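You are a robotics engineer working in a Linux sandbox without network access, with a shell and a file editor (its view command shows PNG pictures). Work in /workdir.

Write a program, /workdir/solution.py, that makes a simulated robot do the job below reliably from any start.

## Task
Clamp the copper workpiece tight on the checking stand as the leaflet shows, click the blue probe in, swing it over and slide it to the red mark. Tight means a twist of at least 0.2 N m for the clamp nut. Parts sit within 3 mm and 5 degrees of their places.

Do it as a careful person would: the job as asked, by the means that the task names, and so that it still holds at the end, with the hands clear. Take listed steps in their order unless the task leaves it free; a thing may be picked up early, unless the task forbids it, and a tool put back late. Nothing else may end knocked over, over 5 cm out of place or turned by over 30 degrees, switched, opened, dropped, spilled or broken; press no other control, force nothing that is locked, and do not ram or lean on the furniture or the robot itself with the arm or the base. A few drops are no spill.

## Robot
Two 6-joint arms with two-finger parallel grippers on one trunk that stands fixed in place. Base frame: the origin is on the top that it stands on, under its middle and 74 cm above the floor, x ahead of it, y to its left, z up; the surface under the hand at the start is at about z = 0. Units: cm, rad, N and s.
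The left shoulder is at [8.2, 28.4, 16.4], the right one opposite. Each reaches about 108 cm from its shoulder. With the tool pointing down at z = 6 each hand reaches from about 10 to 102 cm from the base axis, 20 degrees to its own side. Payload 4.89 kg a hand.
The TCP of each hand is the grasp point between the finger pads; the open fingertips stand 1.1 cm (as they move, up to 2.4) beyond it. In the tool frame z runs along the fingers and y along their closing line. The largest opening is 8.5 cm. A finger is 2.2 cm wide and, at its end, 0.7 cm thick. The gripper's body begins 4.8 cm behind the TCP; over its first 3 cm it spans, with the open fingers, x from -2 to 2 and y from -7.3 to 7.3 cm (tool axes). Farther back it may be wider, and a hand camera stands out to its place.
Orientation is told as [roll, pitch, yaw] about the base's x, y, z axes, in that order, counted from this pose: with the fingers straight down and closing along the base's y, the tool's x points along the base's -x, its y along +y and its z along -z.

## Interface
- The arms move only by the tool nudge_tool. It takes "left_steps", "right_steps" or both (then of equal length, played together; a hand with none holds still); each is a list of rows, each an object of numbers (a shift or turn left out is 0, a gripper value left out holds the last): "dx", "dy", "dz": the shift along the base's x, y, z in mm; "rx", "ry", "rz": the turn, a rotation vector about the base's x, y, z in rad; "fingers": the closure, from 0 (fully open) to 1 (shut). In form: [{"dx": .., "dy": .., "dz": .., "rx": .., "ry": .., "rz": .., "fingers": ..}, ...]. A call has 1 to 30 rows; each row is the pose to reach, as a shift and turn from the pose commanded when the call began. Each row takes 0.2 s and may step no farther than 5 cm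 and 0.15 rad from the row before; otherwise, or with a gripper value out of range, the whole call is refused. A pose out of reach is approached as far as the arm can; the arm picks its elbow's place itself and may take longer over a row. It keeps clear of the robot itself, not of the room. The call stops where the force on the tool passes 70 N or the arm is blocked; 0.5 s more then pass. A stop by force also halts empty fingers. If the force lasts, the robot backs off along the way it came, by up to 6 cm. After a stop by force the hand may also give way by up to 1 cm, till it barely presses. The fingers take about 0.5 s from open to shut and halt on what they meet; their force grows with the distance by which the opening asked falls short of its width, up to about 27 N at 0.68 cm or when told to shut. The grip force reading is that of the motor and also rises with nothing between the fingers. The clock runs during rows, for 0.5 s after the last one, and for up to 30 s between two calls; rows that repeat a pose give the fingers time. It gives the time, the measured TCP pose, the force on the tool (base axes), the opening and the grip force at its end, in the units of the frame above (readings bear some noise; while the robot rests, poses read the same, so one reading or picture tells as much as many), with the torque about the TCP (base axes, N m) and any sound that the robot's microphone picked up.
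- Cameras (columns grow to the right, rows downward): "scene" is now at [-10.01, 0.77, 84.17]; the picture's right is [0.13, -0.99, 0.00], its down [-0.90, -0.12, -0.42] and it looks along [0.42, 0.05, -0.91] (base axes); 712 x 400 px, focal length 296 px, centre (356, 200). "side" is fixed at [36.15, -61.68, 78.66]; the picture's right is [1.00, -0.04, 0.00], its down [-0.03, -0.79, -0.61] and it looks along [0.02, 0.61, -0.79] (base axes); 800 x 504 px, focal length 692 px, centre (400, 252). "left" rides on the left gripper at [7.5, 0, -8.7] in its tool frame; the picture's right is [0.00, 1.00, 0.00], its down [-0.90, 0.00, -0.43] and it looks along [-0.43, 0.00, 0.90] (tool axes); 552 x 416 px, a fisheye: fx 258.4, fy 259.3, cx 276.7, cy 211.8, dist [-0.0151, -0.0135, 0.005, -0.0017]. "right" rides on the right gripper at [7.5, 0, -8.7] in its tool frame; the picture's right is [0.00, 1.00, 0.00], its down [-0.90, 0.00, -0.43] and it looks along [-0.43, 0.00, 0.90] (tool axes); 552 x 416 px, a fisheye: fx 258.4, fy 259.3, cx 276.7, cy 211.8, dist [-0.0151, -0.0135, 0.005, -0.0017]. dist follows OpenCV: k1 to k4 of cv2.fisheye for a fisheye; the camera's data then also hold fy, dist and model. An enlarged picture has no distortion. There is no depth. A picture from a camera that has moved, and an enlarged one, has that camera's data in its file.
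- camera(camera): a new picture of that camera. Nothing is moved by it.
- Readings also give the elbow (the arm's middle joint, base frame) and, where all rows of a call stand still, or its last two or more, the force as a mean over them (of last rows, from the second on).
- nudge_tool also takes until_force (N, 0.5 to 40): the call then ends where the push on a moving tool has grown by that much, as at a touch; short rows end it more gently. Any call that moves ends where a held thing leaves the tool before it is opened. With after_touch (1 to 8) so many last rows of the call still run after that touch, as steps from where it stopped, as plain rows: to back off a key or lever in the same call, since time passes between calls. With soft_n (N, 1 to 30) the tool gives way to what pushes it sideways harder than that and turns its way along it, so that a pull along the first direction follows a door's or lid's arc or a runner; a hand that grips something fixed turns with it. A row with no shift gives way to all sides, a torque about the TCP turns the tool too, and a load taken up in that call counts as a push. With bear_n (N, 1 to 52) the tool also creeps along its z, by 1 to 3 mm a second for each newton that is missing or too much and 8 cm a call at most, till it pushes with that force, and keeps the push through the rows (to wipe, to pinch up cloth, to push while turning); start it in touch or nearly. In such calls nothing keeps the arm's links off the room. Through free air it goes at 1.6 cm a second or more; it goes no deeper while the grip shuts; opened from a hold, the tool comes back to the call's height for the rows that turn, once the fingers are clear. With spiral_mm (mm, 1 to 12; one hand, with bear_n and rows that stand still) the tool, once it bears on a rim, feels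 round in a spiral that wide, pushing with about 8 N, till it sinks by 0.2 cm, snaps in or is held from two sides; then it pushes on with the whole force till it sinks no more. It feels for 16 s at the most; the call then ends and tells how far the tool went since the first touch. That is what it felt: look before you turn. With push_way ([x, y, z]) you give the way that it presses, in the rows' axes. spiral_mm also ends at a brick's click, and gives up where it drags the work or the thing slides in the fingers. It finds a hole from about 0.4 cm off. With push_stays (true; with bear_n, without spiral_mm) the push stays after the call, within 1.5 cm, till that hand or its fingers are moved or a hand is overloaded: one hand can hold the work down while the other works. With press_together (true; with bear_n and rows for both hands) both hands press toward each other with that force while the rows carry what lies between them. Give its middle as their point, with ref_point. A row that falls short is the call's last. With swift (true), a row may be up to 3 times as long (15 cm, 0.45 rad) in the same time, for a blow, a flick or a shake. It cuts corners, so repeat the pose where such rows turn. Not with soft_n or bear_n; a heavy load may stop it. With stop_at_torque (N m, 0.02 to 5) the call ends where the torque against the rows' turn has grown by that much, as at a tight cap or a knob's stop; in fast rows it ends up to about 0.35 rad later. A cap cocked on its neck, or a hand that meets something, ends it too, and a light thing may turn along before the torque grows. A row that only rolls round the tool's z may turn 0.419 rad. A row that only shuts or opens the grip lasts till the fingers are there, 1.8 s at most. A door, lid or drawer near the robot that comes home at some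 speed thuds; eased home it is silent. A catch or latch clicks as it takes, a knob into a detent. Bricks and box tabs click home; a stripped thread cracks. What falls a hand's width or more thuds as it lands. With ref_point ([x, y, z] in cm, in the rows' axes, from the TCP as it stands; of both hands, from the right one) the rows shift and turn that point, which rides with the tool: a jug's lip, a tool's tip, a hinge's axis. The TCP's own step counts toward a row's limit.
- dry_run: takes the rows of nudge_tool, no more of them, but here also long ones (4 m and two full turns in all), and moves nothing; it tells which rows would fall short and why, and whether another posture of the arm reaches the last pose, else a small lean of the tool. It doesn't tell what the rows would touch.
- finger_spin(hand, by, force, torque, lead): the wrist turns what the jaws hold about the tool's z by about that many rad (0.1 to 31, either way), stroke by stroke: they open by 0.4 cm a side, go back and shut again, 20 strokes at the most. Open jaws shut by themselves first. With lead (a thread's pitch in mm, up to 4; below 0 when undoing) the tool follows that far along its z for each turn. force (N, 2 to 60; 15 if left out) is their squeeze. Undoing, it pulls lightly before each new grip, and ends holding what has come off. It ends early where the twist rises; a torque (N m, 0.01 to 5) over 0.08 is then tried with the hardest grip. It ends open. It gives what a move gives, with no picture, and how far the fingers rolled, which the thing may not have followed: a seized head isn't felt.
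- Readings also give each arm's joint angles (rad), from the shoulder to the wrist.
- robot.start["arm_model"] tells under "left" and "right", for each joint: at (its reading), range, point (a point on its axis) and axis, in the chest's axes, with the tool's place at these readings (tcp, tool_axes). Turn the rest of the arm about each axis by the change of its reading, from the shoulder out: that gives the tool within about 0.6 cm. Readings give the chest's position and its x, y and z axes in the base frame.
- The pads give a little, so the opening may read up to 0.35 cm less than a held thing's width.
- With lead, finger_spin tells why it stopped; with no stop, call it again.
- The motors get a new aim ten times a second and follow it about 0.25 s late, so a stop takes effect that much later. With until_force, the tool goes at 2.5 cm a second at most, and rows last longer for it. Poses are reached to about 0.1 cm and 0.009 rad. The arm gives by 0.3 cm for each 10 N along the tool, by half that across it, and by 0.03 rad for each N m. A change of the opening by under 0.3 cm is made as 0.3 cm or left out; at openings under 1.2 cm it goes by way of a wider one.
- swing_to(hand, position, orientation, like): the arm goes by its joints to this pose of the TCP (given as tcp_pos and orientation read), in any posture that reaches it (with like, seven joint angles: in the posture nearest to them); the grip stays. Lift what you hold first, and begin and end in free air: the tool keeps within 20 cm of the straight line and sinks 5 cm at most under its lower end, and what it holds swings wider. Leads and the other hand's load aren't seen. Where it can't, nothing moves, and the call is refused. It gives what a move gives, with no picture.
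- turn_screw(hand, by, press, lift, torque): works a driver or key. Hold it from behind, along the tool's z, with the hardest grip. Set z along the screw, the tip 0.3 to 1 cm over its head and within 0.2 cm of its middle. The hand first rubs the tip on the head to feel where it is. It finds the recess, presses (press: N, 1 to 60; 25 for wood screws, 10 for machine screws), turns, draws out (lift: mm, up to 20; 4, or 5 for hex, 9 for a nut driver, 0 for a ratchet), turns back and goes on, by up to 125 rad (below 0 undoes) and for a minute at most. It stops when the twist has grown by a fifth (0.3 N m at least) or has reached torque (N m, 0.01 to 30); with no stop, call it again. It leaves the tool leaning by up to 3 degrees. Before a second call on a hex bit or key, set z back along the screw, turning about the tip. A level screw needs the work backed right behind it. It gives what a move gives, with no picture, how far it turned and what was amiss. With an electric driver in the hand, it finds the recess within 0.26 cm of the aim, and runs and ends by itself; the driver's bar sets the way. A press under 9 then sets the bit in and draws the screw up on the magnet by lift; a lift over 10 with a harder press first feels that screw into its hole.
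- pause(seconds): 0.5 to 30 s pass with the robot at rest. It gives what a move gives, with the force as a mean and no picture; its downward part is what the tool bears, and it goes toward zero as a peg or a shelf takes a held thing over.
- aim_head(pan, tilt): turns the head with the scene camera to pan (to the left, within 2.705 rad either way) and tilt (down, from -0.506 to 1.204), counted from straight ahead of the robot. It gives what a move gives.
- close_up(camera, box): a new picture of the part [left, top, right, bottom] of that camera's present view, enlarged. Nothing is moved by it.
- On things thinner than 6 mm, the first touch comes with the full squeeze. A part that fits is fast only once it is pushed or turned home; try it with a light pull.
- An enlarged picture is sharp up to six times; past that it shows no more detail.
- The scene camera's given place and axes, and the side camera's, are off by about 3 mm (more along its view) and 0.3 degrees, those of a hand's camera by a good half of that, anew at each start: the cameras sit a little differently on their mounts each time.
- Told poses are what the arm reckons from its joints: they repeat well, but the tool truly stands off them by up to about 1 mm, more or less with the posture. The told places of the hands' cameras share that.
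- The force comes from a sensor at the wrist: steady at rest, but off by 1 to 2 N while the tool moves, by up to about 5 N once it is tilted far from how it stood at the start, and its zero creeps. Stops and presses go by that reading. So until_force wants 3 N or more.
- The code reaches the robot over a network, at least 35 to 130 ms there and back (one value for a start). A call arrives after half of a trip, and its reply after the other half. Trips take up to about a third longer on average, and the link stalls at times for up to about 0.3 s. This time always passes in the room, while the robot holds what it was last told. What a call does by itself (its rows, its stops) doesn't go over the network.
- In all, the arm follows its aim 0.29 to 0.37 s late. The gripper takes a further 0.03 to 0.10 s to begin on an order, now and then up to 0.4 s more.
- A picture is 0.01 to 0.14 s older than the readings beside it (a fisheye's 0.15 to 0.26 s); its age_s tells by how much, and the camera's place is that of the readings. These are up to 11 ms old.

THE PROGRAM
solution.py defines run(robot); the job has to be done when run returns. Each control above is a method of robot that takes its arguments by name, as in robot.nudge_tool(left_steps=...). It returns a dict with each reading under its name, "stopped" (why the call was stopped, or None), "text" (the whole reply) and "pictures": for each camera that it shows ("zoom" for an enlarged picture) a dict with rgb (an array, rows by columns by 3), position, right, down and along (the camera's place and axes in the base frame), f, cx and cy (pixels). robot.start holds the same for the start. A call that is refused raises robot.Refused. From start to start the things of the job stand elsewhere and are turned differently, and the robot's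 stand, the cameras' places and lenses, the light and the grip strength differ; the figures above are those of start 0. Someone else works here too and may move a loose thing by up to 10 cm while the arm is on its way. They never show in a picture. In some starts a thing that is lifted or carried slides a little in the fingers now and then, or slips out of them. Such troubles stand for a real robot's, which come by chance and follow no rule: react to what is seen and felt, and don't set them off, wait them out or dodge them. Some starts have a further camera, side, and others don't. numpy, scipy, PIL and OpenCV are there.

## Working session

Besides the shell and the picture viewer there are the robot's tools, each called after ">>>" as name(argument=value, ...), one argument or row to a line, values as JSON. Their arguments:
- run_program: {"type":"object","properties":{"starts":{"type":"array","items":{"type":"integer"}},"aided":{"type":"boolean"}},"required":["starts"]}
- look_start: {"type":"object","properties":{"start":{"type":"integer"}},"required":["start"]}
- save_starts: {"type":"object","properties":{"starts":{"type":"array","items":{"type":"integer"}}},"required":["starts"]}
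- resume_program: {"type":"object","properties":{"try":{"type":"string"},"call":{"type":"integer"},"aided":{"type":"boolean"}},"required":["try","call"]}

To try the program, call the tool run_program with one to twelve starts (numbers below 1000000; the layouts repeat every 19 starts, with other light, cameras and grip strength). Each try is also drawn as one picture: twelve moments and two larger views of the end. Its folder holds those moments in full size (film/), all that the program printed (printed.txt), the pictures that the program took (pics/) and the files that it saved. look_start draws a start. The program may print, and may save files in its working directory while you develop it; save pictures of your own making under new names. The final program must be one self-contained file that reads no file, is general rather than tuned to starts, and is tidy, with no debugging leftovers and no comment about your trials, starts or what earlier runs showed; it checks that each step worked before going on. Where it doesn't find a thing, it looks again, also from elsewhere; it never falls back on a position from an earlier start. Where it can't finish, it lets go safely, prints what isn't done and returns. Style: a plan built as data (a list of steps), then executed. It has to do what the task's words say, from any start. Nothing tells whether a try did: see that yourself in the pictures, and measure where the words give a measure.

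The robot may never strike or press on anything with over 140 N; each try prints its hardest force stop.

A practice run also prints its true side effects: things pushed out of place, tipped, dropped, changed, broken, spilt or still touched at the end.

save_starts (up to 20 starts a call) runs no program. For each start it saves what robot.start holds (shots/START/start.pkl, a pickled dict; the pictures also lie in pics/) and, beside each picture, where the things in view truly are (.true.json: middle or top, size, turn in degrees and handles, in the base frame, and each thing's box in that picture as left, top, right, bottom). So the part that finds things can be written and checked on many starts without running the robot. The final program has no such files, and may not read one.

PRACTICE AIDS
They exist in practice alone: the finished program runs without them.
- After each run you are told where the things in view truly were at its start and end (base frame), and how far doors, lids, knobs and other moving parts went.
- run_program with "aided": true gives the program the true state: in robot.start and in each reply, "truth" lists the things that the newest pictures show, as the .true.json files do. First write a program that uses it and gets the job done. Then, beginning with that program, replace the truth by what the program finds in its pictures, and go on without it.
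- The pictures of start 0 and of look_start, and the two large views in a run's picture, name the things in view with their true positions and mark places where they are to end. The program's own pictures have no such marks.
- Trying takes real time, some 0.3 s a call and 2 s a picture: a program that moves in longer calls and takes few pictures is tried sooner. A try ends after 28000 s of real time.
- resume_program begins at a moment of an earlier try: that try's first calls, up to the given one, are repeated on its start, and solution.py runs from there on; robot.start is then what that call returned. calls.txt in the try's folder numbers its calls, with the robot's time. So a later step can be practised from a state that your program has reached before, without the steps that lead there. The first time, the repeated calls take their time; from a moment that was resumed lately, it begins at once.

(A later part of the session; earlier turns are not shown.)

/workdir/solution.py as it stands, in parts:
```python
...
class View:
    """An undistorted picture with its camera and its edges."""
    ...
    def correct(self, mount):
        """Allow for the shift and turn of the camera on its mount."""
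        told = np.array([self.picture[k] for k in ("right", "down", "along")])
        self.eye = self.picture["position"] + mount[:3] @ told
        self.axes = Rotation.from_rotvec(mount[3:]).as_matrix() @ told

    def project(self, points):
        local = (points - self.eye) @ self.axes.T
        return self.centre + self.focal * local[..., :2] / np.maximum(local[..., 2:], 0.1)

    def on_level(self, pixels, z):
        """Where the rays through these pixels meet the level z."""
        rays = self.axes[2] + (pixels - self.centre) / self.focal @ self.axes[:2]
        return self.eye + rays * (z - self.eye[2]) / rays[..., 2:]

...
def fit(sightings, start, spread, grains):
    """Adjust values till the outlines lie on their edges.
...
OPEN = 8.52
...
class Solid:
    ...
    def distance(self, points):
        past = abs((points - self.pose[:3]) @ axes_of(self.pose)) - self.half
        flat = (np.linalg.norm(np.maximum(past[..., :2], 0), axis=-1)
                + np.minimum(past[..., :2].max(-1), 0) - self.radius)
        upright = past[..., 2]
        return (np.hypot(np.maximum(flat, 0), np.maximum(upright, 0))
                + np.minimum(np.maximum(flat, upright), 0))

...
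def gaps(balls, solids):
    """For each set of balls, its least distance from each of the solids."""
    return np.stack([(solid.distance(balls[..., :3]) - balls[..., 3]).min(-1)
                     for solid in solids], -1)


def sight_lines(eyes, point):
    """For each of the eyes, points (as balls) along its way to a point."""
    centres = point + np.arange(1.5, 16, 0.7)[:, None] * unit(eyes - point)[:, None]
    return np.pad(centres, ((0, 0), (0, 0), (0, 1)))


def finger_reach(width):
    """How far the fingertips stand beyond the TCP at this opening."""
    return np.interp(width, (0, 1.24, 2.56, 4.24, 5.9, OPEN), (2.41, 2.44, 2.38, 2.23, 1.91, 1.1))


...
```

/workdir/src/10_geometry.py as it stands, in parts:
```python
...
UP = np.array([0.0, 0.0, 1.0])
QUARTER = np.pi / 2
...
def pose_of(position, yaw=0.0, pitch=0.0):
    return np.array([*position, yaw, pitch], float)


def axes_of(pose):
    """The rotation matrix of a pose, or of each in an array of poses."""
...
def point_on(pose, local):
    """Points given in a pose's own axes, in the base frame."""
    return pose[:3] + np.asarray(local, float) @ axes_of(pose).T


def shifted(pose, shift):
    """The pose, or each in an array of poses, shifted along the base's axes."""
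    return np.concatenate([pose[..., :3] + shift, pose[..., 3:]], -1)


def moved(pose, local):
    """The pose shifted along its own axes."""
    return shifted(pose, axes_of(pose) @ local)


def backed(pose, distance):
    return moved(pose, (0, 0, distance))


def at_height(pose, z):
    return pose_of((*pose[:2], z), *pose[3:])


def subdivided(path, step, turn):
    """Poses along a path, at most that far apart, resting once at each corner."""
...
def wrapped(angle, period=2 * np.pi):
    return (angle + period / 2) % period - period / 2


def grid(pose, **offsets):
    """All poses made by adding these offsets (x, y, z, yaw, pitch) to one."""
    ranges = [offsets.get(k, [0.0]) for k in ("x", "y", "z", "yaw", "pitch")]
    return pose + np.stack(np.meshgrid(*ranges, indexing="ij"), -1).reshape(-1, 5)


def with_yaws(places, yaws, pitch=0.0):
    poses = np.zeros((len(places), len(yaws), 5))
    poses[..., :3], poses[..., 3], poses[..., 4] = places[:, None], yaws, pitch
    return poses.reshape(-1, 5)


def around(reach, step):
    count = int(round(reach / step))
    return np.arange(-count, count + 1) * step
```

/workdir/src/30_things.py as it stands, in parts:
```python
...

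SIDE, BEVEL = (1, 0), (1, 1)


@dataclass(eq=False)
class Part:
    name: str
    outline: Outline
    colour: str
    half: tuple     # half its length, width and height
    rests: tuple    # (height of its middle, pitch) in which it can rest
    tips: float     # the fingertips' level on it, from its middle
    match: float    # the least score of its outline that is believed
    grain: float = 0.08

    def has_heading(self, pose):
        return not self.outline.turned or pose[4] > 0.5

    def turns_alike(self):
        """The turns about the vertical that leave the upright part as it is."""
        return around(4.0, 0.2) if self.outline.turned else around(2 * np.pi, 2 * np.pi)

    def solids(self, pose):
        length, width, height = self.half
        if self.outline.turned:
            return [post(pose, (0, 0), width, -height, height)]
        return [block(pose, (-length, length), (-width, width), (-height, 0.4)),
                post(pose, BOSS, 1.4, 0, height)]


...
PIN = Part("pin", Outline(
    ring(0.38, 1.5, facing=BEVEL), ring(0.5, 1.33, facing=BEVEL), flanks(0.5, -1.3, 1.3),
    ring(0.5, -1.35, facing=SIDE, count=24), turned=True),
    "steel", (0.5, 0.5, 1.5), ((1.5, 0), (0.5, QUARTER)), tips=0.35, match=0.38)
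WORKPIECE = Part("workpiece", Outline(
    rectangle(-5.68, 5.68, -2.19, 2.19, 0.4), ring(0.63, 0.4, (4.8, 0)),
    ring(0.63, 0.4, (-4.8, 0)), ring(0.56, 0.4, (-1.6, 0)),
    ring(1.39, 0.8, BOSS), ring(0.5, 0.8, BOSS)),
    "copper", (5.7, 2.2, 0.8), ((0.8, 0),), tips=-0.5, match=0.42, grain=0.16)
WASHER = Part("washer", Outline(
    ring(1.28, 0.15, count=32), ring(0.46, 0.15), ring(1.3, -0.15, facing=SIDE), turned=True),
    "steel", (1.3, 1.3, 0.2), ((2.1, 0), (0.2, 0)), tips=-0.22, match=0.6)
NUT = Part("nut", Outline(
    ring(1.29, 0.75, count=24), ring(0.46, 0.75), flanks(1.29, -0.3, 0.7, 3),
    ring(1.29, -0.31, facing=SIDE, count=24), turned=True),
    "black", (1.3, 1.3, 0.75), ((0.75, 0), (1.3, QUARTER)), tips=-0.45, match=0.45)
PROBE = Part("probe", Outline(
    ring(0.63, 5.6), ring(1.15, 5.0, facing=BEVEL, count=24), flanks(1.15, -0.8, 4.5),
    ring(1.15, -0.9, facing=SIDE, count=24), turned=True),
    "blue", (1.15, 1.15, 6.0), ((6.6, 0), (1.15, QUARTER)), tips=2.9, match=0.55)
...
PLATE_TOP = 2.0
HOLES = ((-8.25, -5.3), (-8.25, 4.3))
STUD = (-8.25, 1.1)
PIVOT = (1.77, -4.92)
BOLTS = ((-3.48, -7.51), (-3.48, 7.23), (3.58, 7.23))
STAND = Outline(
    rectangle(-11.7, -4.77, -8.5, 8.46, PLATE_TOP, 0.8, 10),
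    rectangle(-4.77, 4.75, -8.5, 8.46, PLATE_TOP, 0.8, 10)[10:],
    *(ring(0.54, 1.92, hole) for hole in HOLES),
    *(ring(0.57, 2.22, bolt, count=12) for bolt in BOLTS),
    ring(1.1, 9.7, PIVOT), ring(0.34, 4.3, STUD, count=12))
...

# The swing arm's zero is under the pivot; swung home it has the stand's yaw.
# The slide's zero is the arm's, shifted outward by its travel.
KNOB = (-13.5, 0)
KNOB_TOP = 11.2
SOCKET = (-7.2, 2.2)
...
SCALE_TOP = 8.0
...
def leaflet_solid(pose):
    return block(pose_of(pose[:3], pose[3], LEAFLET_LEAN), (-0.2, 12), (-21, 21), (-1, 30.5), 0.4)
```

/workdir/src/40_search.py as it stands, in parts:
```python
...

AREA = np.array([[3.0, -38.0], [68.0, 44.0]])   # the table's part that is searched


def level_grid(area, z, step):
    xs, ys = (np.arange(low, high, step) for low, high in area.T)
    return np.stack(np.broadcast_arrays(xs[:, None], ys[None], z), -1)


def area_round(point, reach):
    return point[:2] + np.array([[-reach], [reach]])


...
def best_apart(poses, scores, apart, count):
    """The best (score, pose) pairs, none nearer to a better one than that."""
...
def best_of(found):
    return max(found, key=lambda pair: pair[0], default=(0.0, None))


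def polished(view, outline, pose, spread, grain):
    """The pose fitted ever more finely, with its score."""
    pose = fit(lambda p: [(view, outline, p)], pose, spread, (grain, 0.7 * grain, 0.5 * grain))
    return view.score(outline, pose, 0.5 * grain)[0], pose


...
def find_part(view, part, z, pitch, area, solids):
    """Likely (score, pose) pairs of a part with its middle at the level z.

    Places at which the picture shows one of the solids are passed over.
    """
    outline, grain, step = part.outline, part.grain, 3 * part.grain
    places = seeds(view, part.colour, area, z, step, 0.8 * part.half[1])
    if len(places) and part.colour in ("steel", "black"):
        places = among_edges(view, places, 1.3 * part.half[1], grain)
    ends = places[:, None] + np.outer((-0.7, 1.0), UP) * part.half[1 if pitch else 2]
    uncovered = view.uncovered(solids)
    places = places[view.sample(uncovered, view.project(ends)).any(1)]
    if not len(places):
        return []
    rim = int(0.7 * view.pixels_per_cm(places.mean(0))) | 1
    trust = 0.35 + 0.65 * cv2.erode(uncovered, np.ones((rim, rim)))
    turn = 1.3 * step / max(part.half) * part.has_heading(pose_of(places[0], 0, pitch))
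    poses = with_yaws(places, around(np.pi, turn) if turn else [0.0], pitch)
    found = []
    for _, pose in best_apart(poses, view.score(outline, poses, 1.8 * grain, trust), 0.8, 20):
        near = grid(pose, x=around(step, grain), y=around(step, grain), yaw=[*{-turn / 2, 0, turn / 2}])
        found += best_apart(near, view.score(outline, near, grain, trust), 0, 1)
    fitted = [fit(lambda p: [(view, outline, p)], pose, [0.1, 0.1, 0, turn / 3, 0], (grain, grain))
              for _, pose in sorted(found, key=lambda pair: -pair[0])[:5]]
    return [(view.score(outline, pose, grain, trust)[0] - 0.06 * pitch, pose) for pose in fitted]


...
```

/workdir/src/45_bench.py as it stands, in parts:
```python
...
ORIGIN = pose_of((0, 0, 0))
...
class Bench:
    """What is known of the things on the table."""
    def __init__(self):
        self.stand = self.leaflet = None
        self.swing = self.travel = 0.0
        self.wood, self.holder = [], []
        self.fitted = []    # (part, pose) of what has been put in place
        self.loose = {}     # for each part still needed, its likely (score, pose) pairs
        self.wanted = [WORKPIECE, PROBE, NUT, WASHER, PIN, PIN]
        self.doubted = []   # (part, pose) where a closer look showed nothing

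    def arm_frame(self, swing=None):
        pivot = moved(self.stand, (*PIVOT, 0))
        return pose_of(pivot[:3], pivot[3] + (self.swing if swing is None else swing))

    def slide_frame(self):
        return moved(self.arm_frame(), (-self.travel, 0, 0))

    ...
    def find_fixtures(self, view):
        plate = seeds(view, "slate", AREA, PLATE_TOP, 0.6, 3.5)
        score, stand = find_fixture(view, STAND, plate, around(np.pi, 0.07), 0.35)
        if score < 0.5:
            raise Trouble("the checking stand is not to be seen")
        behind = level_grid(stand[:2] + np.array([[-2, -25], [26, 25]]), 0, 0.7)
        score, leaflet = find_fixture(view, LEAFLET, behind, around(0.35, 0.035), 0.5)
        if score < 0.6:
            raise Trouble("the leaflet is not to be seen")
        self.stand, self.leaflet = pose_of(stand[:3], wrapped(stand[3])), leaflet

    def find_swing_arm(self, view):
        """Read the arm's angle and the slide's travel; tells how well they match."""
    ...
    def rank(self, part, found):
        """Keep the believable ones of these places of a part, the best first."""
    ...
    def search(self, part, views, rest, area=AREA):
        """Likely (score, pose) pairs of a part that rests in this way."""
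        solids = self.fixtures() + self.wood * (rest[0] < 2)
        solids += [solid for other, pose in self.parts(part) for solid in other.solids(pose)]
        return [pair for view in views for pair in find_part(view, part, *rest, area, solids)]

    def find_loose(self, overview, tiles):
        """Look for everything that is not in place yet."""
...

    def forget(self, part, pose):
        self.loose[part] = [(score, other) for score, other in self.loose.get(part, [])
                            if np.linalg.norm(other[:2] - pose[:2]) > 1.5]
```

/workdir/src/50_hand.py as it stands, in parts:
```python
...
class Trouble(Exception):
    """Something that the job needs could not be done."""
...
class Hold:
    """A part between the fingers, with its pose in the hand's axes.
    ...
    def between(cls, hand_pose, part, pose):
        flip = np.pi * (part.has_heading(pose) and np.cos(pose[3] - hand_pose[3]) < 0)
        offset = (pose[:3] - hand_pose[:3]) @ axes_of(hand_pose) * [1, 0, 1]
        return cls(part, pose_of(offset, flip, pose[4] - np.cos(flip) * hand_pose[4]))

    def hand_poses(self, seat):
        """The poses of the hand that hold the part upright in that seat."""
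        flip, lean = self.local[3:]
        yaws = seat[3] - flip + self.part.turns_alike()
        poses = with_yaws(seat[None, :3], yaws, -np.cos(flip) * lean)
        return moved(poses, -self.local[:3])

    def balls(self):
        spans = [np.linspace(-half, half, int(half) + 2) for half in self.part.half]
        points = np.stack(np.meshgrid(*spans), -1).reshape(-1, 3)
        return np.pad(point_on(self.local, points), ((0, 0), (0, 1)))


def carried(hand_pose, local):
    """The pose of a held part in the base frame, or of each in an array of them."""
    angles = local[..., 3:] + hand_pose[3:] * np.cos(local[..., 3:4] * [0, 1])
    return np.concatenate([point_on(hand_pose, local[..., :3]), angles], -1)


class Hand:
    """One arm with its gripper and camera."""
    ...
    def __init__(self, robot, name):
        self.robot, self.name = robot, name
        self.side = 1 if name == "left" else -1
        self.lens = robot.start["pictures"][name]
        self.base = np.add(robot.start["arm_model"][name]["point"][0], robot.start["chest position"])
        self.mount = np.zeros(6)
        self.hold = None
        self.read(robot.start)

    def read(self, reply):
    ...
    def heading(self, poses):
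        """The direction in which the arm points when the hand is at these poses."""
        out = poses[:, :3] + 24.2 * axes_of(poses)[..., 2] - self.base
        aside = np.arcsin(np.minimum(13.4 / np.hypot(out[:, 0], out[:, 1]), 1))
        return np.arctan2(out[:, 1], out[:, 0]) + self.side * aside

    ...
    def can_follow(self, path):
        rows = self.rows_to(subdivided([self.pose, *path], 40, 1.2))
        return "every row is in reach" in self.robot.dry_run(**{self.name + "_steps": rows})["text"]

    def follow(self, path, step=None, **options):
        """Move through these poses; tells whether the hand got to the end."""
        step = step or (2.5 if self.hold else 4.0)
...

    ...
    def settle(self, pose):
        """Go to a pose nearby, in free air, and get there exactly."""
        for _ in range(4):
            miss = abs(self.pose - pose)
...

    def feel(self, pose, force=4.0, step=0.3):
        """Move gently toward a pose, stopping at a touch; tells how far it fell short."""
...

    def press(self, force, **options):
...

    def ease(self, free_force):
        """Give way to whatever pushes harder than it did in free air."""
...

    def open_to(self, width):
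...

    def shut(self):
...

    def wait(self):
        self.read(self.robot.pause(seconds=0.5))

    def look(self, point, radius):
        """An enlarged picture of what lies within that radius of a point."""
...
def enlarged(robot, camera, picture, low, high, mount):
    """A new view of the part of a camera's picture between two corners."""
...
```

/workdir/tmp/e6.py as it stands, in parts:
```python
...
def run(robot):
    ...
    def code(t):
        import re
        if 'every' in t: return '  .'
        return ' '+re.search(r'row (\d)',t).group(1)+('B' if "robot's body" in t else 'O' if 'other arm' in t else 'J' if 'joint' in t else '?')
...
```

```bash
cd /workdir; sed -i 's/trust = 0.35 + 0.65 \*/trust = 0.6 + 0.4 */; s/- 0.06 \* pitch/- 0.1 * pitch/' src/40_search.py
cat > src/60_worker.py <<'EOF'
# ------------------------------------------- getting about, looking, handling

LOOKOUT = (48, 26, 44)      # the left hand's place while the head looks at the table
ASIDE = (45, 50, 38)        # its place while the right hand works
HUB = (28, 0, 0)            # over this point either hand can turn freely
LEANS = (0, -0.2, 0.2, -0.35, 0.35, -0.55, 0.55, 0.8)
STANDOFF = 7.0


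class Worker:
    """The two hands at the bench, and their skills."""

    def __init__(self, robot):
        self.robot = robot
        self.hands = [Hand(robot, "left"), Hand(robot, "right")]
        self.bench = Bench()
        self.head_mount = np.zeros(6)
        self.surveyed = False   # whether the bench's loose parts are up to date

    # -- getting about

    def routes(self, hand, goal):
        """Paths to the goal, as low as they can be: straight, then by the hub."""
        solids = self.bench.solids()

        def room(*path):
            return gaps(hand.balls(subdivided(path, 1.5, 0.1), hand.width, True), solids).min()

        def leg(start, end, lowest):
            for z in np.arange(lowest, max(lowest + 1, 45), 1.5):
                ends = [at_height(start, z), at_height(end, z)]
                if room(*ends) > 1.4:
                    return ends
            return ends

        start = hand.pose
        hub_in, hub_out = (pose_of(HUB, *pose[3:]) for pose in (start, goal))
        yield [*leg(start, goal, max(start[2], goal[2])), goal]
        for lowest in (goal[2], 28):
            yield [*leg(start, hub_in, start[2]), *leg(hub_in, hub_out, max(lowest, goal[2])),
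                   *leg(hub_out, goal, goal[2]), goal]

    def travel(self, hand, goal, *then):
        """Go to the goal, if it and the poses after it can be reached; tells whether."""
        for path in self.routes(hand, goal):
            if hand.can_follow([*path, *then]):
                if not hand.follow(path):
                    raise Trouble(f"the {hand.name} hand was stopped on its way: {hand.stopped}")
                return True
        return False

    def park(self, hand, place):
        goal = pose_of(np.multiply(place, (1, hand.side, 1)))
        if np.linalg.norm(hand.pose - goal) > 1 and not self.travel(hand, goal):
            raise Trouble(f"the {hand.name} arm cannot get out of the way")

    def hands_for(self, point):
        """The nearer hand, then the other one, each with the bench to itself."""
        for hand, idle in (self.hands, self.hands[::-1])[::1 if point[1] > -3 else -1]:
            self.park(idle, ASIDE)
            yield hand

    def approach(self, hand, targets, starts, costs, width, solids):
        """Go to the start of the best way in to a target that is clear and in reach.

        Returns that target's index, or None.
        """
        stages = [shifted(targets, share * (starts - targets)[:, :3] + 0.25 * UP)
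                  for share in (0, 0.15, 0.3, 0.5, 0.75, 1)]
        room = np.min([gaps(hand.balls(stage, width), solids) for stage in stages], 0)
        twist = abs(targets[:, 3] - hand.heading(targets))
        costs = (costs + (np.maximum(1.5 - room, 0) ** 2).sum(1) + 0.1 * twist ** 2
                 + 0.2 * np.minimum(abs(targets[:, 3] - hand.pose[3]), 0.5))
        for index in np.argsort(costs):
            if room[index].min() < 0.2 or twist[index] > 2.9:
                continue
            start, target = starts[index], targets[index]
            turning = [at_height(hand.pose, max(hand.pose[2], 20)), pose_of(HUB + 20 * UP, *start[3:])]
            near = np.linalg.norm(hand.pose - start) < 1.0
            if near and hand.can_follow([start, target]):
                hand.settle(start)
                return index
            if hand.can_follow([*turning, at_height(start, max(start[2], 14)), target]) or not start[4]:
                if self.travel(hand, start, target):
                    log("approach", hand.name, target, "room", room[index].min(), "cost", costs[index])  #DEV
                    return index
        return None

    def withdraw(self, hand, distance=STANDOFF):
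        if not hand.follow([backed(hand.pose, distance)], 2.0):
            raise Trouble(f"the {hand.name} hand was stopped drawing back: {hand.stopped}")

    # -- looking

    def head_views(self, *areas):
        """With the arms out of sight, an enlarged picture of each area from the head."""
        for hand in sorted(self.hands, key=lambda hand: hand.pose[2]):
            self.park(hand, LOOKOUT)
        return head_views(self.robot, self.head_mount, areas)

    def survey(self):
        xs, ys = np.linspace(*AREA[:, 0], 4), np.linspace(*AREA[:, 1], 3)
        tiles = [np.array([[xs[i] - 2, ys[j] - 2], [xs[i + 1] + 3, ys[j + 1] + 2]])
                 for i in range(3) for j in range(2)]
        overview, *views = self.head_views(OVERVIEW, *tiles)
        self.bench.find_loose(overview, views)
        self.surveyed = True
        log("survey", *(f"{p.name} {[(round(float(s), 2), q.round(1).tolist()) for s, q in f]}" for p, f in self.bench.loose.items()))  #DEV

    def look_down_on(self, point, radius, height):
        """A hand camera's view from above a point, or None if no hand gets there."""
        poses = np.vstack([with_yaws((point + height * UP)[None], around(2.4, 0.4), lean)
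                           for lean in (0, 0.3)])
        poses = shifted(poses, -0.7 * (axes_of(poses) @ Hand.CAMERA) * [1, 1, 0])
        for hand in self.hands_for(point):
            costs = 3 * poses[:, 4]
            if self.approach(hand, poses, poses, costs, hand.width, self.bench.solids()) is not None:
                return hand.look(point, radius)
        return None

    def sweep(self, part):
        """Look for a part with the hand cameras, spot by spot outward from the stand."""
        spots = self.bench.stand[:3] + grid(ORIGIN, x=around(40, 16) - 2, y=around(48, 16))[:, :3]
        spots = spots[((spots[:, :2] > AREA[0] + 3) & (spots[:, :2] < AREA[1] - 3)).all(1)]
        for spot in spots[np.argsort(np.linalg.norm(spots - self.bench.last_seen, axis=1))]:
            if leaflet_solid(self.bench.leaflet).distance(spot) < -0.5:
                continue
            view = self.look_down_on(spot, 14, 22)
            if view:
                self.bench.rank(part, self.bench.search_all(part, view, area_round(spot, 13)))
                log("sweep", spot, self.bench.loose[part])  #DEV
                if self.bench.loose[part]:
                    return

    def locate(self, part):
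        """The likeliest pose of a loose part, looked for again if need be."""
        if not (self.surveyed and self.bench.loose.get(part)):
            if not self.surveyed:
                self.survey()
            if not self.bench.loose[part]:
                self.sweep(part)
        if not self.bench.loose[part]:
            raise Trouble(f"the {part.name} is nowhere to be seen")
        return self.bench.loose[part][0][1]

    def examine(self, hand, part, pose):
        """A part's exact pose from close by, or None if it is not about there."""
        view = hand.look(pose[:3], max(part.half) + 3)
        score, seen = best_of(self.bench.search_all(part, view, area_round(pose, 3)))
        if seen is not None:
            spread = [0.2, 0.2, 0, 0.05 * part.has_heading(seen), 0]
            score, seen = polished(view, part.outline, seen, spread, 0.08)
        log("examine", part.name, score, seen, None if seen is None else seen - pose)  #DEV
        return seen if score > part.match else None

    # -- handling

    def reach_over(self, hands, part, pose):
        """Bring a hand in line with its grip on a part; returns the hand and that grip."""
        grips = part.grips(pose, self.bench.floor_under(pose))
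        starts = backed(grips, STANDOFF)
        solids = self.bench.solids(but=pose)
        eyes = starts[:, :3] + axes_of(starts) @ Hand.CAMERA
        hidden = gaps(sight_lines(eyes, pose[:3]), solids).min(1) < 0.5
        costs = 2.0 * hidden + (0 if pose[4] else 8 * (grips[:, 4] != 0) + 6 * abs(grips[:, 4]))
        for hand in hands:
            for play in (0.7, 0.35):
                width = 2 * (part.half[1] + play)
                if abs(hand.width - width) > 0.3:
                    hand.open_to(width)
                index = self.approach(hand, grips, starts, costs, width, solids)
                if index is not None:
                    return hand, grips[index]
        self.bench.doubt(part, pose)
        raise Trouble(f"no hand can get at the {part.name}")

    def pick_up(self, part):
        """Find a part, grip it and lift it; returns the hand."""
        pose = self.locate(part)
        hands = self.hands_for(pose)
        for _ in range(4):
            hand, grip = self.reach_over(hands, part, pose)
            hands, seen = [hand], self.examine(hand, part, pose)
            if seen is None:
                self.bench.doubt(part, pose)
                self.surveyed = False
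                raise Trouble(f"the {part.name} is not where it was seen")
            self.bench.replace(part, pose, seen)
            shift, before, pose = seen[:3] - pose[:3], pose, seen
            turn = wrapped(seen[3] - before[3], np.pi) * part.has_heading(seen)
            if np.linalg.norm(shift) < 0.3 and abs(turn) < 0.1:
                break
        else:
            raise Trouble(f"the {part.name} does not keep its place")
        grip = shifted(grip, shift) + [0, 0, 0, turn, 0]
        hand.settle(backed(grip, STANDOFF))
        self.surveyed, surveyed = False, self.surveyed
        if hand.feel(grip) > 0.3:
            raise Trouble(f"the fingers met something on their way to the {part.name}")
        hand.shut()
        log("gripped", hand.pose, hand.pose - grip, hand.width, hand.force)  #DEV
        hand.hold = Hold.between(hand.pose, part, pose)
        hand.check_grip()
        self.bench.replace(part, pose, None)
        lifted = shifted(hand.pose, UP)
        hand.follow([lifted, backed(lifted, 5 if part is PROBE else 2.5)], 1.0)
        self.measure_hold(hand)
        self.surveyed = surveyed
        return hand

    def measure_hold(self, hand):
        """See how the part sits in the fingers now."""
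        hand.check_grip()
        part, local = hand.hold.part, hand.hold.local
        view = hand.look(carried(hand.pose, local)[:3], max(part.half) + 1.5)

        def fitted(start, spread):
            values = fit(lambda v: [(view, part.outline, carried(hand.pose, v))], start, spread,
                         (0.08, 0.05, 0.03))
            return view.score(part.outline, carried(hand.pose, values), 0.03)[0], values

        reach = 0.2 * max(part.half) + 0.8
        trials = grid(local, x=around(reach, 0.12), z=around(reach, 0.12), pitch=around(0.4, 0.08))
        rough = trials[view.score(part.outline, carried(hand.pose, trials), 0.08).argmax()]
        firm = fitted(local, [0.1, 0.03, 0.02, 0, 0.005])
        slid = fitted(rough, [0.3, 0.03, 0.3, 0, 0.1])
        log("hold", part.name, local, "firm", firm[0], firm[1] - local, "slid", slid[0], slid[1] - local, hand.width)  #DEV
        hand.hold.local = (slid if slid[0] > firm[0] + 0.1 else firm)[1]

    def carry_over(self, hand, seat, height, solids):
        """Carry the held part to this height over its seat; returns the hand's yaw."""
        targets = hand.hold.hand_poses(seat)
        width = hand.width + 1.2
        index = self.approach(hand, targets, shifted(targets, height * UP), 0, width, solids)
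        if index is None:
            return None
        return targets[index, 3]

    def let_go(self, hand):
        """Open the fingers a little and draw the hand back."""
        hand.open_to(min(hand.width + 1.2, OPEN))
        hand.hold = None
        self.withdraw(hand)

    def set_down(self, hand):
        """Stand the held part on a free spot of the table."""
        part, solids = hand.hold.part, self.bench.solids()
        spots = level_grid(np.array([[16, -20], [44, 22]]), part.half[2], 2.0).reshape(-1, 3)
        room = np.min([solid.distance(spots) for solid in solids[1:]], 0)
        costs = (0.03 * np.linalg.norm(spots - hand.pose[:3], axis=1)
                 + 0.1 * np.maximum(abs(spots[:, 1]) - 10, 0) - np.minimum(room, part.half[0] + 6))
        for _, spot in best_apart(spots, -costs, 5, 4):
            seat = pose_of(spot, self.bench.stand[3] + QUARTER * np.sign(np.sin(hand.pose[3] + hand.hold.local[3]) + 1e-6))
            yaw = self.carry_over(hand, shifted(seat, 0.8 * UP), 2.0, solids)
            if yaw is not None:
                self.measure_hold(hand)
                free_force = hand.force
                hand.feel(shifted(hand.hold.hand_pose(seat, yaw), -0.5 * UP), 3.0, 0.15)
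                hand.ease(free_force + 0 * UP)
                pose = carried(hand.pose, hand.hold.local)
                log("set down", pose, hand.force)  #DEV
                self.let_go(hand)
                self.bench.replace(part, None, pose_of((*pose[:2], part.half[2]), pose[3]))
                return
        raise Trouble(f"there is no free spot for the {part.name}")


EOF
python3 - <<'EOF'
p='/workdir/src/50_hand.py'
s=open(p).read()
s=s.replace('''    def balls(self):
        spans''','''    def hand_pose(self, seat, yaw):
        """That one of them which is turned most nearly to this yaw."""
        poses = self.hand_poses(seat)
        return poses[abs(poses[:, 3] - yaw).argmin()]

    def balls(self):
        spans''')
s=s.replace('''    def wait(self):''','''    def check_grip(self):
        part = self.hold.part
        if abs(self.width - 2 * part.half[1]) > 0.45:
            raise Trouble(f"the {part.name} is not between the fingers as it should be")

    def wait(self):''')
s+='''def head_views(robot, mount, areas):
    """An enlarged picture of each of these areas of the table, from the head."""
    robot.aim_head(pan=0.0, tilt=1.1)
    robot.pause(seconds=0.5)
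    whole = View(robot.camera(camera="scene")["pictures"]["scene"])
    corners = [whole.project(np.array([(x, y, 1) for x in area[:, 0] for y in area[:, 1]])) for area in areas]
    return [enlarged(robot, "scene", whole.picture, box.min(0), box.max(0), mount) for box in corners]


'''
open(p,'w').write(s)

p='/workdir/src/40_search.py'
s=open(p).read()
s=s.replace('''that is searched
''','''that is searched
OVERVIEW = AREA + [[-1, -7], [12, 7]]
''')
open(p,'w').write(s)

p='/workdir/src/30_things.py'
s=open(p).read()
s=s.replace('''    def solids(self, pose):''','''    def grips(self, pose, floor):
        """The poses of a hand that grip the part, if that rests so on this floor."""
        if pose[4]:
            middle, level = point_on(pose, (0, 0, self.tips + 0.25)), pose[2] - 0.8
            ways = [(0, (1.0, 0.8)), (np.pi, (-0.55,))]
            ways += [(np.pi - turn, leans) for turn, leans in ways if self.two_ended]
        else:
            middle, level = pose[:3], pose[2] + self.tips
            leans = LEANS if self.half[2] < 3 else (0,)
            ways = [(0, leans)] + [(np.pi, leans)] * (not self.outline.turned)
        yaws = pose[3] + around(2 * np.pi, 2 * np.pi) if self.has_heading(pose) else around(4.0, 0.2)
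        grips = np.vstack([with_yaws(middle[None], yaws + turn, lean)
                           for turn, leans in ways for lean in leans])
        corner = 1.1 * (np.cos(grips[:, 4]) + abs(np.sin(grips[:, 4])))
        grips[:, 2] = max(level, floor + 0.1) + corner
        return backed(grips, finger_reach(2 * self.half[1]) - 1.1)

    def solids(self, pose):''')
s=s.replace('''    grain: float = 0.08
''','''    grain: float = 0.08
    two_ended: bool = False
''')
s=s.replace("tips=0.35, match=0.38)","tips=0.35, match=0.38, two_ended=True)")
s=s.replace('''SIDE, BEVEL = (1, 0), (1, 1)
''','''SIDE, BEVEL = (1, 0), (1, 1)
LEANS = (0, -0.2, 0.2, -0.35, 0.35, -0.55, 0.55, 0.8)
''')
open(p,'w').write(s)
p='/workdir/src/60_worker.py'
s=open(p).read()
s=s.replace('''LEANS = (0, -0.2, 0.2, -0.35, 0.35, -0.55, 0.55, 0.8)
''','')
open(p,'w').write(s)

p='/workdir/src/45_bench.py'
s=open(p).read()
a=s.index('    def forget')
s=s[:a]+'''    def search_all(self, part, view, area):
        """Likely (score, pose) pairs of a part in any rest, on the table or the stand."""
        found = [pair for rest in part.rests for pair in self.search(part, [view], rest, area)]
        return found

    def floor_under(self, pose):
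        return 0.0

    def replace(self, part, old, new):
        """Note that a loose part is no longer at one pose, or is now at another."""
        kept = [(score, pose) for score, pose in self.loose.get(part, [])
                if old is None or np.linalg.norm(pose[:2] - old[:2]) > 1.5]
        self.loose[part] = kept if new is None else [(1.0, new)] + kept

    def doubt(self, part, pose):
        self.doubted.append((part, pose))
        self.replace(part, pose, None)


'''
s=s.replace("        self.doubted = []","        self.last_seen = None\n        self.doubted = []")
s=s.replace("        self.stand, self.leaflet = pose_of(stand[:3], wrapped(stand[3])), leaflet\n","        self.stand, self.leaflet = pose_of(stand[:3], wrapped(stand[3])), leaflet\n        self.last_seen = stand[:3]\n")
open(p,'w').write(s)
EOF
cat > src/70_job.py <<'EOF'
# ----------------------------------------------------------------- the job

@dataclass
class Seat:
    """Where a part goes on the stand, and how it goes in."""
    part: Part
    spot: tuple     # its middle once it is in, in the stand's axes
    entry: float    # how far it goes in after it first meets its counterpart
    push: float     # N
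    yaw: float = 0.0


class Job(Worker):

    def get_bearings(self):
        """Find the stand and the leaflet, and gauge each camera on the stand."""
        for hand in self.hands:
            hand.follow([at_height(hand.pose, max(hand.pose[2], 42))])
        for hand in self.hands:
            hand.follow([pose_of(np.multiply(LOOKOUT, (1, hand.side, 1)))])
        overview, = head_views(self.robot, np.zeros(6), [OVERVIEW])
        self.bench.find_fixtures(overview)
        self.bench.swing = self.bench.find_swing_arm(overview)[1][3] - self.bench.stand[3]
        for hand in self.hands_for(self.bench.stand):
            self.gauge_hand(hand)

        def sighting(mount):
            overview.correct(mount)
            return [(overview, STAND, self.bench.stand)]

        self.head_mount = fit(sighting, np.zeros(6), [0.3, 0.3, 0.5] + [0.005] * 3, (0.35, 0.2, 0.15))
        overview.correct(self.head_mount)
        self.bench.swing = self.bench.find_swing_arm(overview)[1][3] - self.bench.stand[3]
        log("bearings", self.bench.stand, self.bench.leaflet, np.degrees(self.bench.swing))  #DEV

    def gauge_hand(self, hand):
        """Views of the stand from several sides tell its pose and the camera's mount."""
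        stand, views = self.bench.stand, []
        for yaw, z in ((0, 26), (1.5, 17.5), (0, 17.5), (-1.5, 17.5)):
            if self.travel(hand, pose_of(point_on(stand, (-5.5, 0, z)), yaw * hand.side)):
                views.append(hand.look(point_on(stand, (-3.5, 0, PLATE_TOP)), 11))

        def sightings(values):
            for view in views:
                view.correct(values[5:])
            return [(view, STAND, values[:5]) for view in views]

        if len(views) < 3:
            raise Trouble(f"the {hand.name} hand cannot look at the stand")
        values = fit(sightings, [*stand, *hand.mount], [0.5, 0.5, 0, 0.02, 0, 0.2, 0.2, 0.25] + [0.004] * 3,
                     (0.3, 0.2, 0.12, 0.07, 0.04))
        scores = [view.score(outline, pose, 0.04)[0] for view, outline, pose in sightings(values)]
        log("gauge", hand.name, values[:5], values[5:8], 1000 * values[8:], np.array(scores))  #DEV
        if min(scores) < 0.5:
            raise Trouble(f"the {hand.name} camera does not show the stand clearly")
        self.bench.stand = hand.stand = values[:5]
        hand.mount = values[5:]

    def bring(self, part, seat_of, height):
        """Fetch a part and hold it at this height over its seat, with a straight grip.

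        Returns the hand and its pose for the part in the seat.
        """
        for _ in range(4):
            hand = self.pick_up(part)
            if hand.hold.is_straight() or part is PROBE:
                yaw = self.carry_over(hand, seat_of(hand), height, self.bench.solids())
                if yaw is not None:
                    self.measure_hold(hand)
                    if hand.hold.is_straight() or part is PROBE:
                        return hand, yaw
            self.set_down(hand)
        raise Trouble(f"the {part.name} cannot be held straight over its place")

    def insert(self, hand, home, entry, push):
        """Lower the held part in, feeling for the way if it catches."""
        hand.settle(shifted(home, (entry + 0.5) * UP))
        hand.wait()
        free_force = hand.force
        hand.feel(shifted(home, -0.3 * UP), 4.0, 0.15)
        log("touch", hand.pose - home, hand.force - free_force, hand.stopped)  #DEV
        hand.press(push)
        log("press", hand.pose - home, hand.force - free_force, hand.stopped)  #DEV
        if hand.pose[2] - home[2] > 0.5:
            hand.press(push, spiral_mm=4)
            log("spiral", hand.pose - home, hand.force - free_force, hand.stopped, hand.text[-300:])  #DEV
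        hand.ease(free_force)
        hand.check_grip()
        if hand.pose[2] - home[2] > 0.5:
            raise Trouble(f"the {hand.hold.part.name} does not go in")

    def seated(self, hand, part, seat):
        """Whether the hand's camera shows the part in its seat."""
        view = hand.look(seat[:3], max(part.half) + 2)
        score, pose = polished(view, part.outline, seat, [0.05, 0.05, 0.3, 0.02 * part.has_heading(seat), 0], 0.1)
        log("seated", part.name, score, pose - seat)  #DEV
        return score > 0.75 * part.match and np.linalg.norm(pose[:3] - seat[:3]) < 0.25

    def fit_part(self, seat):
        def seat_of(hand):
            return moved(hand.stand, seat.spot) + [0, 0, 0, seat.yaw, 0]

        hand, yaw = self.bring(seat.part, seat_of, seat.entry + 2)
        self.insert(hand, hand.hold.hand_pose(seat_of(hand), yaw), seat.entry, seat.push)
        self.let_go(hand)
        if not self.seated(hand, seat.part, seat_of(hand)):
            raise Trouble(f"the {seat.part.name} is not in its place")
        self.bench.note_fitted(seat.part, seat_of(hand))

    def screw_on(self, seat):
        def seat_of(hand):
            return moved(hand.stand, seat.spot)

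        hand, yaw = self.bring(NUT, lambda hand: shifted(seat_of(hand), seat.entry * UP), 2)
        home = hand.hold.hand_pose(seat_of(hand), yaw)
        self.insert(hand, shifted(home, seat.entry * UP), 0, seat.push)
        hand.hold = None
        for _ in range(6):
            twist = hand.spin(12, 0.1)
            log("spin", twist, hand.pose - home, hand.force)  #DEV
            if twist:
                break
        self.withdraw(hand)
        if not self.seated(hand, NUT, seat_of(hand)):
            raise Trouble("the nut has not run down the stud")
        self.bench.note_fitted(NUT, seat_of(hand))

    def tighten(self, needed):
        """Turn the nut, gripped by all its height, till the twist is well over that."""
        nut = next(pose for part, pose in self.bench.fitted if part is NUT)
        hand = min(self.hands, key=lambda hand: np.linalg.norm(hand.pose[:3] - nut[:3]))
        grips = with_yaws((nut[:3] + (finger_reach(2.6) - 0.68) * UP)[None], around(1.6, 0.2))
        hand.open_to(3.6)
        index = self.approach(hand, grips, backed(grips, 3), 0, 3.6, self.bench.solids(but=nut))
        if index is None or hand.feel(grips[index]) > 0.3:
            raise Trouble("the fingers do not get round the nut")
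        twists = []
        for _ in range(8):
            twists.append(hand.spin(3, 1.5 * needed))
            log("tighten", twists[-1], hand.pose, hand.force)  #DEV
            if twists[-1] >= 1.4 * needed:
                break
        self.withdraw(hand)
        if max(twists) < needed:
            raise Trouble(f"the nut took a twist of only {max(twists):.2f} N m")

    def watch_swing_arm(self, hand):
        """Read the arm's angle and the slide's travel with a hand's camera."""
        bench = self.bench
        view = hand.look(point_on(bench.arm_frame(), (-7, 0, SCALE_TOP)), 9)
        score, frame, travel = bench.find_swing_arm(view)
        log("swing arm", score, frame - bench.arm_frame(0), np.degrees(frame[3] - bench.stand[3]), travel)  #DEV
        if score < 0.45:
            raise Trouble("the swing arm is not to be seen clearly")
        bench.set_swing(frame[3] - bench.stand[3], travel)
        return view, frame

    def click_in(self, seat):
        bench = self.bench
        hand, yaw = self.bring(PROBE, lambda _: moved(bench.slide_frame(), seat.spot), seat.entry + 3)
        _, frame = self.watch_swing_arm(hand)
        socket = moved(frame, np.subtract(seat.spot, (bench.travel, 0, 0)))
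        home = hand.hold.hand_pose(socket, yaw)
        self.insert(hand, home, seat.entry, 8)
        free_force, clicked = hand.force, False
        for push in (seat.push, seat.push + 4):
            hand.press(push)
            log("click", push, hand.pose - home, hand.force, hand.text[-200:])  #DEV
            clicked = "snap" in hand.text
            if clicked:
                break
        hand.ease(free_force)
        self.let_go(hand)
        if not self.seated(hand, PROBE, socket) or not clicked:
            raise Trouble("the probe has not clicked in")
        bench.note_fitted(PROBE, socket)

    def swing_home(self):
        bench = self.bench

        def at_knob(swing, flip=0.0):
            return moved(bench.arm_frame(swing), (*KNOB, KNOB_TOP + 0.8)) + [0, 0, 0, flip, 0]

        for hand in self.hands_for(at_knob(bench.swing)):
            hand.open_to(2.4)
            over = backed(at_knob(bench.swing), 6)
            if self.travel(hand, over, *(at_knob(swing) for swing in np.linspace(bench.swing, 0, 4))):
                break
        else:
            raise Trouble("no hand can swing the arm")
        self.watch_swing_arm(hand)
        hand.settle(backed(at_knob(bench.swing), 3))
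        hand.wait()
        free_force = hand.force
        if hand.feel(at_knob(bench.swing)) > 0.3:
            raise Trouble("the fingers do not get round the knob")
        arc = [*np.arange(bench.swing, 0.05, -0.035), *np.arange(0.05, -0.1, -0.01)]
        hand.play(np.array([at_knob(swing) for swing in arc]), until_force=7)
        log("swung", hand.pose - at_knob(0), hand.force - free_force, hand.stopped)  #DEV
        hand.ease(free_force)
        bench.set_swing(np.clip(hand.pose[3] - bench.stand[3], 0, None), bench.travel)
        self.let_go(hand)
        self.watch_swing_arm(hand)
        if abs(bench.swing) > 0.03:
            raise Trouble("the arm has not swung all the way")

    def way_to_mark(self, hand):
        """How far outward the slide has to go for its pointer to meet the red mark."""
        view, frame = self.watch_swing_arm(hand)
        places = {}
        for colour in ("red", "yellow"):
            pixels = np.argwhere(view.colour(colour))[:, ::-1]
            along, across, _ = ((view.on_level(pixels, SCALE_TOP) - frame[:3]) @ axes_of(frame)).T
            places[colour] = along[(along > -13) & (along < -5) & (across > -2.3) & (across < -1.0)]
        log("mark", *((len(v), np.median(v)) for v in places.values()))  #DEV
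        if len(places["red"]) < 10:
            raise Trouble("the red mark is not to be seen")
        return SOCKET[0] - self.bench.travel - np.median(places["red"])

    def slide_to_mark(self):
        bench = self.bench

        def at_probe():
            return moved(bench.slide_frame(), (*SOCKET, 14.5)) + [0, 0, 0, QUARTER, 0]

        for hand in self.hands_for(at_probe() - [0, 20, 0, 0, 0]):
            hand.open_to(4.0)
            if self.travel(hand, backed(at_probe(), 5.5), at_probe()):
                break
        else:
            raise Trouble("no hand can reach the probe")
        for _ in range(4):
            way = self.way_to_mark(hand)
            if abs(way) < 0.1:
                return
            hand.settle(backed(at_probe(), 4.5))
            hand.wait()
            free_force = hand.force
            if hand.feel(at_probe()) > 0.3:
                raise Trouble("the fingers do not get round the probe")
            hand.shut()
            bench.set_swing(bench.swing, bench.travel + way)
            hand.feel(at_probe(), 12, 0.2)
            hand.settle(at_probe())
            log("slid", hand.pose - at_probe(), hand.force - free_force)  #DEV
            hand.open_to(4.0)
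            self.withdraw(hand, 5.5)
        raise Trouble("the pointer does not stay at the red mark")

    def clear_hands(self):
        for hand in sorted(self.hands, key=lambda hand: hand.pose[2]):
            self.park(hand, LOOKOUT)

    def recover(self):
        """After a step has gone wrong: empty the hands safely and draw them back."""
        for hand in self.hands:
            hand.wait()
            if hand.hold and hand.width < 0.4:
                hand.hold = None
                self.bench.last_seen = hand.pose[:3] * [1, 1, 0]
                self.surveyed = False
            if hand.pose[2] < 25:
                if hand.hold:
                    hand.follow([shifted(hand.pose, 3 * UP)], 1.0)
                    self.set_down(hand)
                else:
                    hand.follow([backed(hand.pose, STANDOFF)], 2.0)


EOF
cat > src/90_plan.py <<'EOF'
# ---------------------------------------------------------------- the plan

PLAN = [
    ("find the checking stand", Job.get_bearings),
    ("put in the first pin", Job.fit_part, Seat(PIN, (*HOLES[0], 2.1), entry=1.4, push=12)),
    ("put in the second pin", Job.fit_part, Seat(PIN, (*HOLES[1], 2.1), entry=1.4, push=12)),
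    ("lay the workpiece on the pins", Job.fit_part,
     Seat(WORKPIECE, (*np.mean(HOLES, 0), 2.8), entry=2.3, push=12, yaw=-QUARTER)),
    ("put the washer on the stud", Job.fit_part, Seat(WASHER, (*STUD, 3.4), entry=1.1, push=5)),
    ("screw the nut on", Job.screw_on, Seat(NUT, (*STUD, 4.35), entry=0.68, push=5)),
    ("tighten the nut", Job.tighten, 0.2),
    ("click the probe in", Job.click_in, Seat(PROBE, (*SOCKET, 9.8), entry=5.0, push=23)),
    ("swing the probe over", Job.swing_home),
    ("slide the probe to the red mark", Job.slide_to_mark),
    ("clear the hands", Job.clear_hands),
]
ATTEMPTS = 6


def attempt(job, title, action, *arguments):
    """Carry out one step, trying again after a mishap; tells whether it is done."""
    for _ in range(ATTEMPTS):
        try:
            action(job, *arguments)
            print(f"Done: {title}.")
            return True
        except (Trouble, job.robot.Refused) as trouble:
            print(f"Setback while trying to {title}: {trouble}.")
        try:
            job.recover()
        except (Trouble, job.robot.Refused) as trouble:
            print(f"Setback while clearing the hands: {trouble}.")
    return False


def run(robot):
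    job = Job(robot)
    dev_start(job)  #DEV
    for number, step in enumerate(PLAN):
        if not attempt(job, *step):
            print("Not done:", "; ".join(title for title, *_ in PLAN[number:]) + ".")
            return
    print("The job is done.")
EOF
cat > src/95_dev.py <<'EOF'
#DEVFILE
np.set_printoptions(suppress=True, linewidth=200, precision=2)
_J = []
def dev_start(job):
    import time
    _J[:] = [job, time.time(), 0]
    r = job.robot
    class Counting:
        def __getattr__(self, k):
            v = getattr(r, k)
            if not callable(v) or k == "Refused": return v
            def call(**kw):
                _J[2] += 1
                out = v(**kw)
                if "clock" in out: _J[3:] = [out["clock"]]
                if out.get("stopped") and "push" not in str(out["stopped"]) and k != "finger_spin": log("STOP", k, out["stopped"])
                if "heard" in out["text"]: log("HEARD", k, [l for l in out["text"].split("\n") if "heard" in l])
                return out
            return call
    job.robot = Counting()
    for h in job.hands: h.robot = job.robot
def log(*a):
    if _J: print("[%d %.0f]" % (_J[2], (_J[3:] or [0])[0]), *(round(float(v), 2) if isinstance(v, (float, np.floating)) else v for v in a))
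EOF
python3 - <<'EOF'
p='/workdir/src/50_hand.py'
s=open(p).read()
s=s.replace('''    def hand_poses(self, seat):''','''    def is_straight(self):
        """Whether the part stands along the fingers, near their middle."""
        return abs(self.local[4]) < 0.05 and abs(self.local[0]) < self.part.play

    def hand_poses(self, seat):''')
s=s.replace('''    def check_grip(self):''','''    def spin(self, angle, torque):
        """Screw on what is between the fingers; tells the twist that stopped it, if any."""
        self.read(self.robot.finger_spin(hand=self.name, by=angle, torque=torque, lead=THREAD_LEAD))
        log("spin text", [l for l in self.text.split("\\n") if not l.startswith(("left", "right", "chest", "clock", "head"))])  #DEV
        slipped = re.search(r"at about ([\\d.]+) N m", self.text)
        return float(slipped[1]) if slipped else torque * ("rose to the torque" in self.text)

    def check_grip(self):''')
s=s.replace("        self.hold = None\n        self.read(robot.start)","        self.stand = None   # the stand's pose as this hand sees it\n        self.hold = None\n        self.read(robot.start)")
open(p,'w').write(s)
p='/workdir/src/10_geometry.py'
s=open(p).read()
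s="import re\n"+s
s=s.replace("    return moved(pose, (0, 0, distance))","    return moved(pose, (0, 0, distance))")
open(p,'w').write(s)
p='/workdir/src/30_things.py'
s=open(p).read()
s=s.replace('''    two_ended: bool = False
''','''    two_ended: bool = False
    play: float = 0.8   # how far from the fingers' middle it may be held
''')
s=s.replace("tips=-0.45, match=0.45)","tips=-0.45, match=0.45, play=0.15)")
s=s.replace("PIVOT = (","THREAD_LEAD = 1.25  # mm\nPIVOT = (")
open(p,'w').write(s)
p='/workdir/src/45_bench.py'
s=open(p).read()
s=s.replace('''    def doubt(self, part, pose):
        self.doubted''','''    def note_fitted(self, part, pose):
        self.fitted.append((part, pose))
        self.wanted.remove(part)

    def set_swing(self, swing, travel):
        """Note the arm's angle and the slide's travel; a fitted probe rides along."""
        self.swing, self.travel = swing, travel
        for part, pose in self.fitted:
            if part is PROBE:
                pose[:2] = point_on(self.slide_frame(), (*SOCKET, 0))[:2]

    def doubt(self, part, pose):
        self.doubted''')
open(p,'w').write(s)
EOF
cat > tmp/build.sh <<'EOF'
cd /workdir
if [ "$1" = final ]; then cat $(grep -L DEVFILE src/*.py) | grep -v '#DEV' > solution.py; else cat src/*.py > solution.py; fi
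python3 -c "import solution"
EOF
sh tmp/build.sh; python3 -m pyflakes solution.py 2>&1 | head
```

```text
python3.13: No module named pyflakes
```

>>> run_program(
  starts=[1],
)

```text
start 1: the program ran to its end; ended at 607 s after 441 calls; force stops 0; side effects: none; picture: runs/028_start1/film.png
truly, at the start (base frame, cm): locating pin middle [15.1, -9.7, 1.5], turned 178.0 degrees; locating pin middle [22.9, -2.1, 1.5], turned -150.0 degrees; copper test workpiece middle [17.3, 6.2, 0.8], turned -111.0 degrees; clamp washer middle [44.5, 5.5, 2.1], turned -90.0 degrees; clamp nut middle [36.4, 17.6, 0.8], turned -95.0 degrees; gauging probe middle [27.0, -28.0, 6.6], turned -90.0 degrees; swing arm middle [42.3, -20.3, 8.0], turned to 80.0 degrees (shut 0.0, open 80.0); probe slide middle [40.9, -21.8, 7.9], slid to 0.0 (shut 0.0, open 4.2); probe leaflet middle [60.6, -5.5, 13.3], turned -88.0 degrees; notebook middle [60.0, 30.0, 0.7], turned -84.0 degrees; scrap tray middle [36.0, -50.8, 1.5], turned -90.0 degrees
truly, at the end (base frame, cm): locating pin middle [33.0, -5.7, 2.1], turned -101.0 degrees; locating pin middle [33.0, -15.3, 2.1], turned -147.0 degrees; copper test workpiece middle [33.0, -10.4, 2.8], turned -90.0 degrees; clamp washer middle [21.6, -3.8, 0.2], turned -89.0 degrees; clamp nut middle [36.4, 17.6, 0.8], turned -95.0 degrees; gauging probe middle [27.0, -28.0, 6.6], turned -90.0 degrees; probe slide middle [40.9, -21.8, 7.9], slid to 0.0 (shut 0.0, open 4.2); swing arm middle [42.3, -20.3, 8.0], turned to 80.0 degrees (shut 0.0, open 80.0); probe leaflet middle [60.6, -5.5, 13.3], turned -88.0 degrees; notebook middle [60.0, 30.0, 0.7], turned -84.0 degrees
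truly, parts that move: swing arm turns from 0 (shut) to 80 (open) degrees: 80 at the start, 80 to 80 on the way, 80 at the end; probe slide slides from 0 (shut) to 42 (open) mm: 0 at the start, 0 to 0 on the way, 0 at the end
  0.  ]
[298 422] gripped [20.91 -3.9   4.3   0.   -0.  ] [ 0.04 -0.    0.04  0.   -0.  ] 0.0 [-0.4  0.4  0.5]
Setback while trying to put the washer on the stud: the washer is not between the fingers as it should be.
[316 437] survey probe [(0.95, [27.3, -28.1, 6.6, 0.0, 0.0])] nut [(1.06, [36.6, 17.5, 0.8, 0.0, 0.0])] washer [(0.8, [21.1, -3.9, 2.1, 0.0, 0.0])]
[323 453] approach right [21.11 -3.88  4.26  0.    0.  ] room 2.26 cost 0.07
[325 454] examine washer 0.8 [20.88 -3.93  2.1   0.    0.  ] [-0.23 -0.05  0.    0.    0.  ]
[333 467] gripped [20.9  -3.92  4.25  0.   -0.  ] [ 0.02  0.01 -0.01  0.   -0.  ] 0.0 [-0.4 -0.1  0.2]
Setback while trying to put the washer on the stud: the washer is not between the fingers as it should be.
[351 482] survey probe [(0.94, [27.3, -28.1, 6.6, 0.0, 0.0])] nut [(1.06, [36.6, 17.5, 0.8, 0.0, 0.0])] washer [(0.81, [21.1, -3.9, 2.1, 0.0, 0.0])]
[358 498] approach right [21.1  -3.86  4.26  0.    0.  ] room 2.26 cost 0.07
[360 499] examine washer 0.82 [20.89 -3.93  2.1   0.    0.  ] [-0.22 -0.06  0.    0.    0.  ]
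[368 513] gripped [20.87 -3.92  4.28  0.   -0.  ] [-0.02  0.01  0.02  0.   -0.  ] 0.0 [-0.4 -0.1  0.3]
Setback while trying to put the washer on the stud: the washer is not between the fingers as it should be.
[386 527] survey probe [(0.95, [27.3, -28.1, 6.6, 0.0, 0.0])] nut [(1.06, [36.6, 17.5, 0.8, 0.0, 0.0])] washer [(0.82, [21.1, -3.9, 2.1, 0.0, 0.0])]
[393 543] approach right [21.11 -3.86  4.26  0.    0.  ] room 2.26 cost 0.07
[395 544] examine washer 0.79 [20.88 -3.89  2.1   0.    0.  ] [-0.23 -0.03  0.    0.    0.  ]
[403 558] gripped [20.84 -3.88  4.23  0.   -0.  ] [-0.04  0.01 -0.03  0.   -0.  ] 0.0 [-0.3 -0.5  0.3]
Setback while trying to put the washer on the stud: the washer is not between the fingers as it should be.
[421 573] survey probe [(0.94, [27.3, -28.1, 6.6, 0.0, 0.0])] nut [(1.06, [36.6, 17.5, 0.8, 0.0, 0.0])] washer [(0.8, [21.1, -3.9, 2.1, 0.0, 0.0])]
[428 588] approach right [21.1  -3.87  4.26  0.    0.  ] room 2.26 cost 0.08
[430 590] examine washer 0.79 [20.86 -3.89  2.1   0.    0.  ] [-0.25 -0.03  0.    0.    0.  ]
[438 603] gripped [20.81 -3.94  4.3  -0.   -0.01] [-0.05 -0.05  0.04 -0.   -0.01] 0.0 [-0.2  0.  -0.1]
Setback while trying to put the washer on the stud: the washer is not between the fingers as it should be.
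Not done: put the washer on the stud; screw the nut on; tighten the nut; click the probe in; swing the probe over; slide the probe to the red mark; clear the hands.
```

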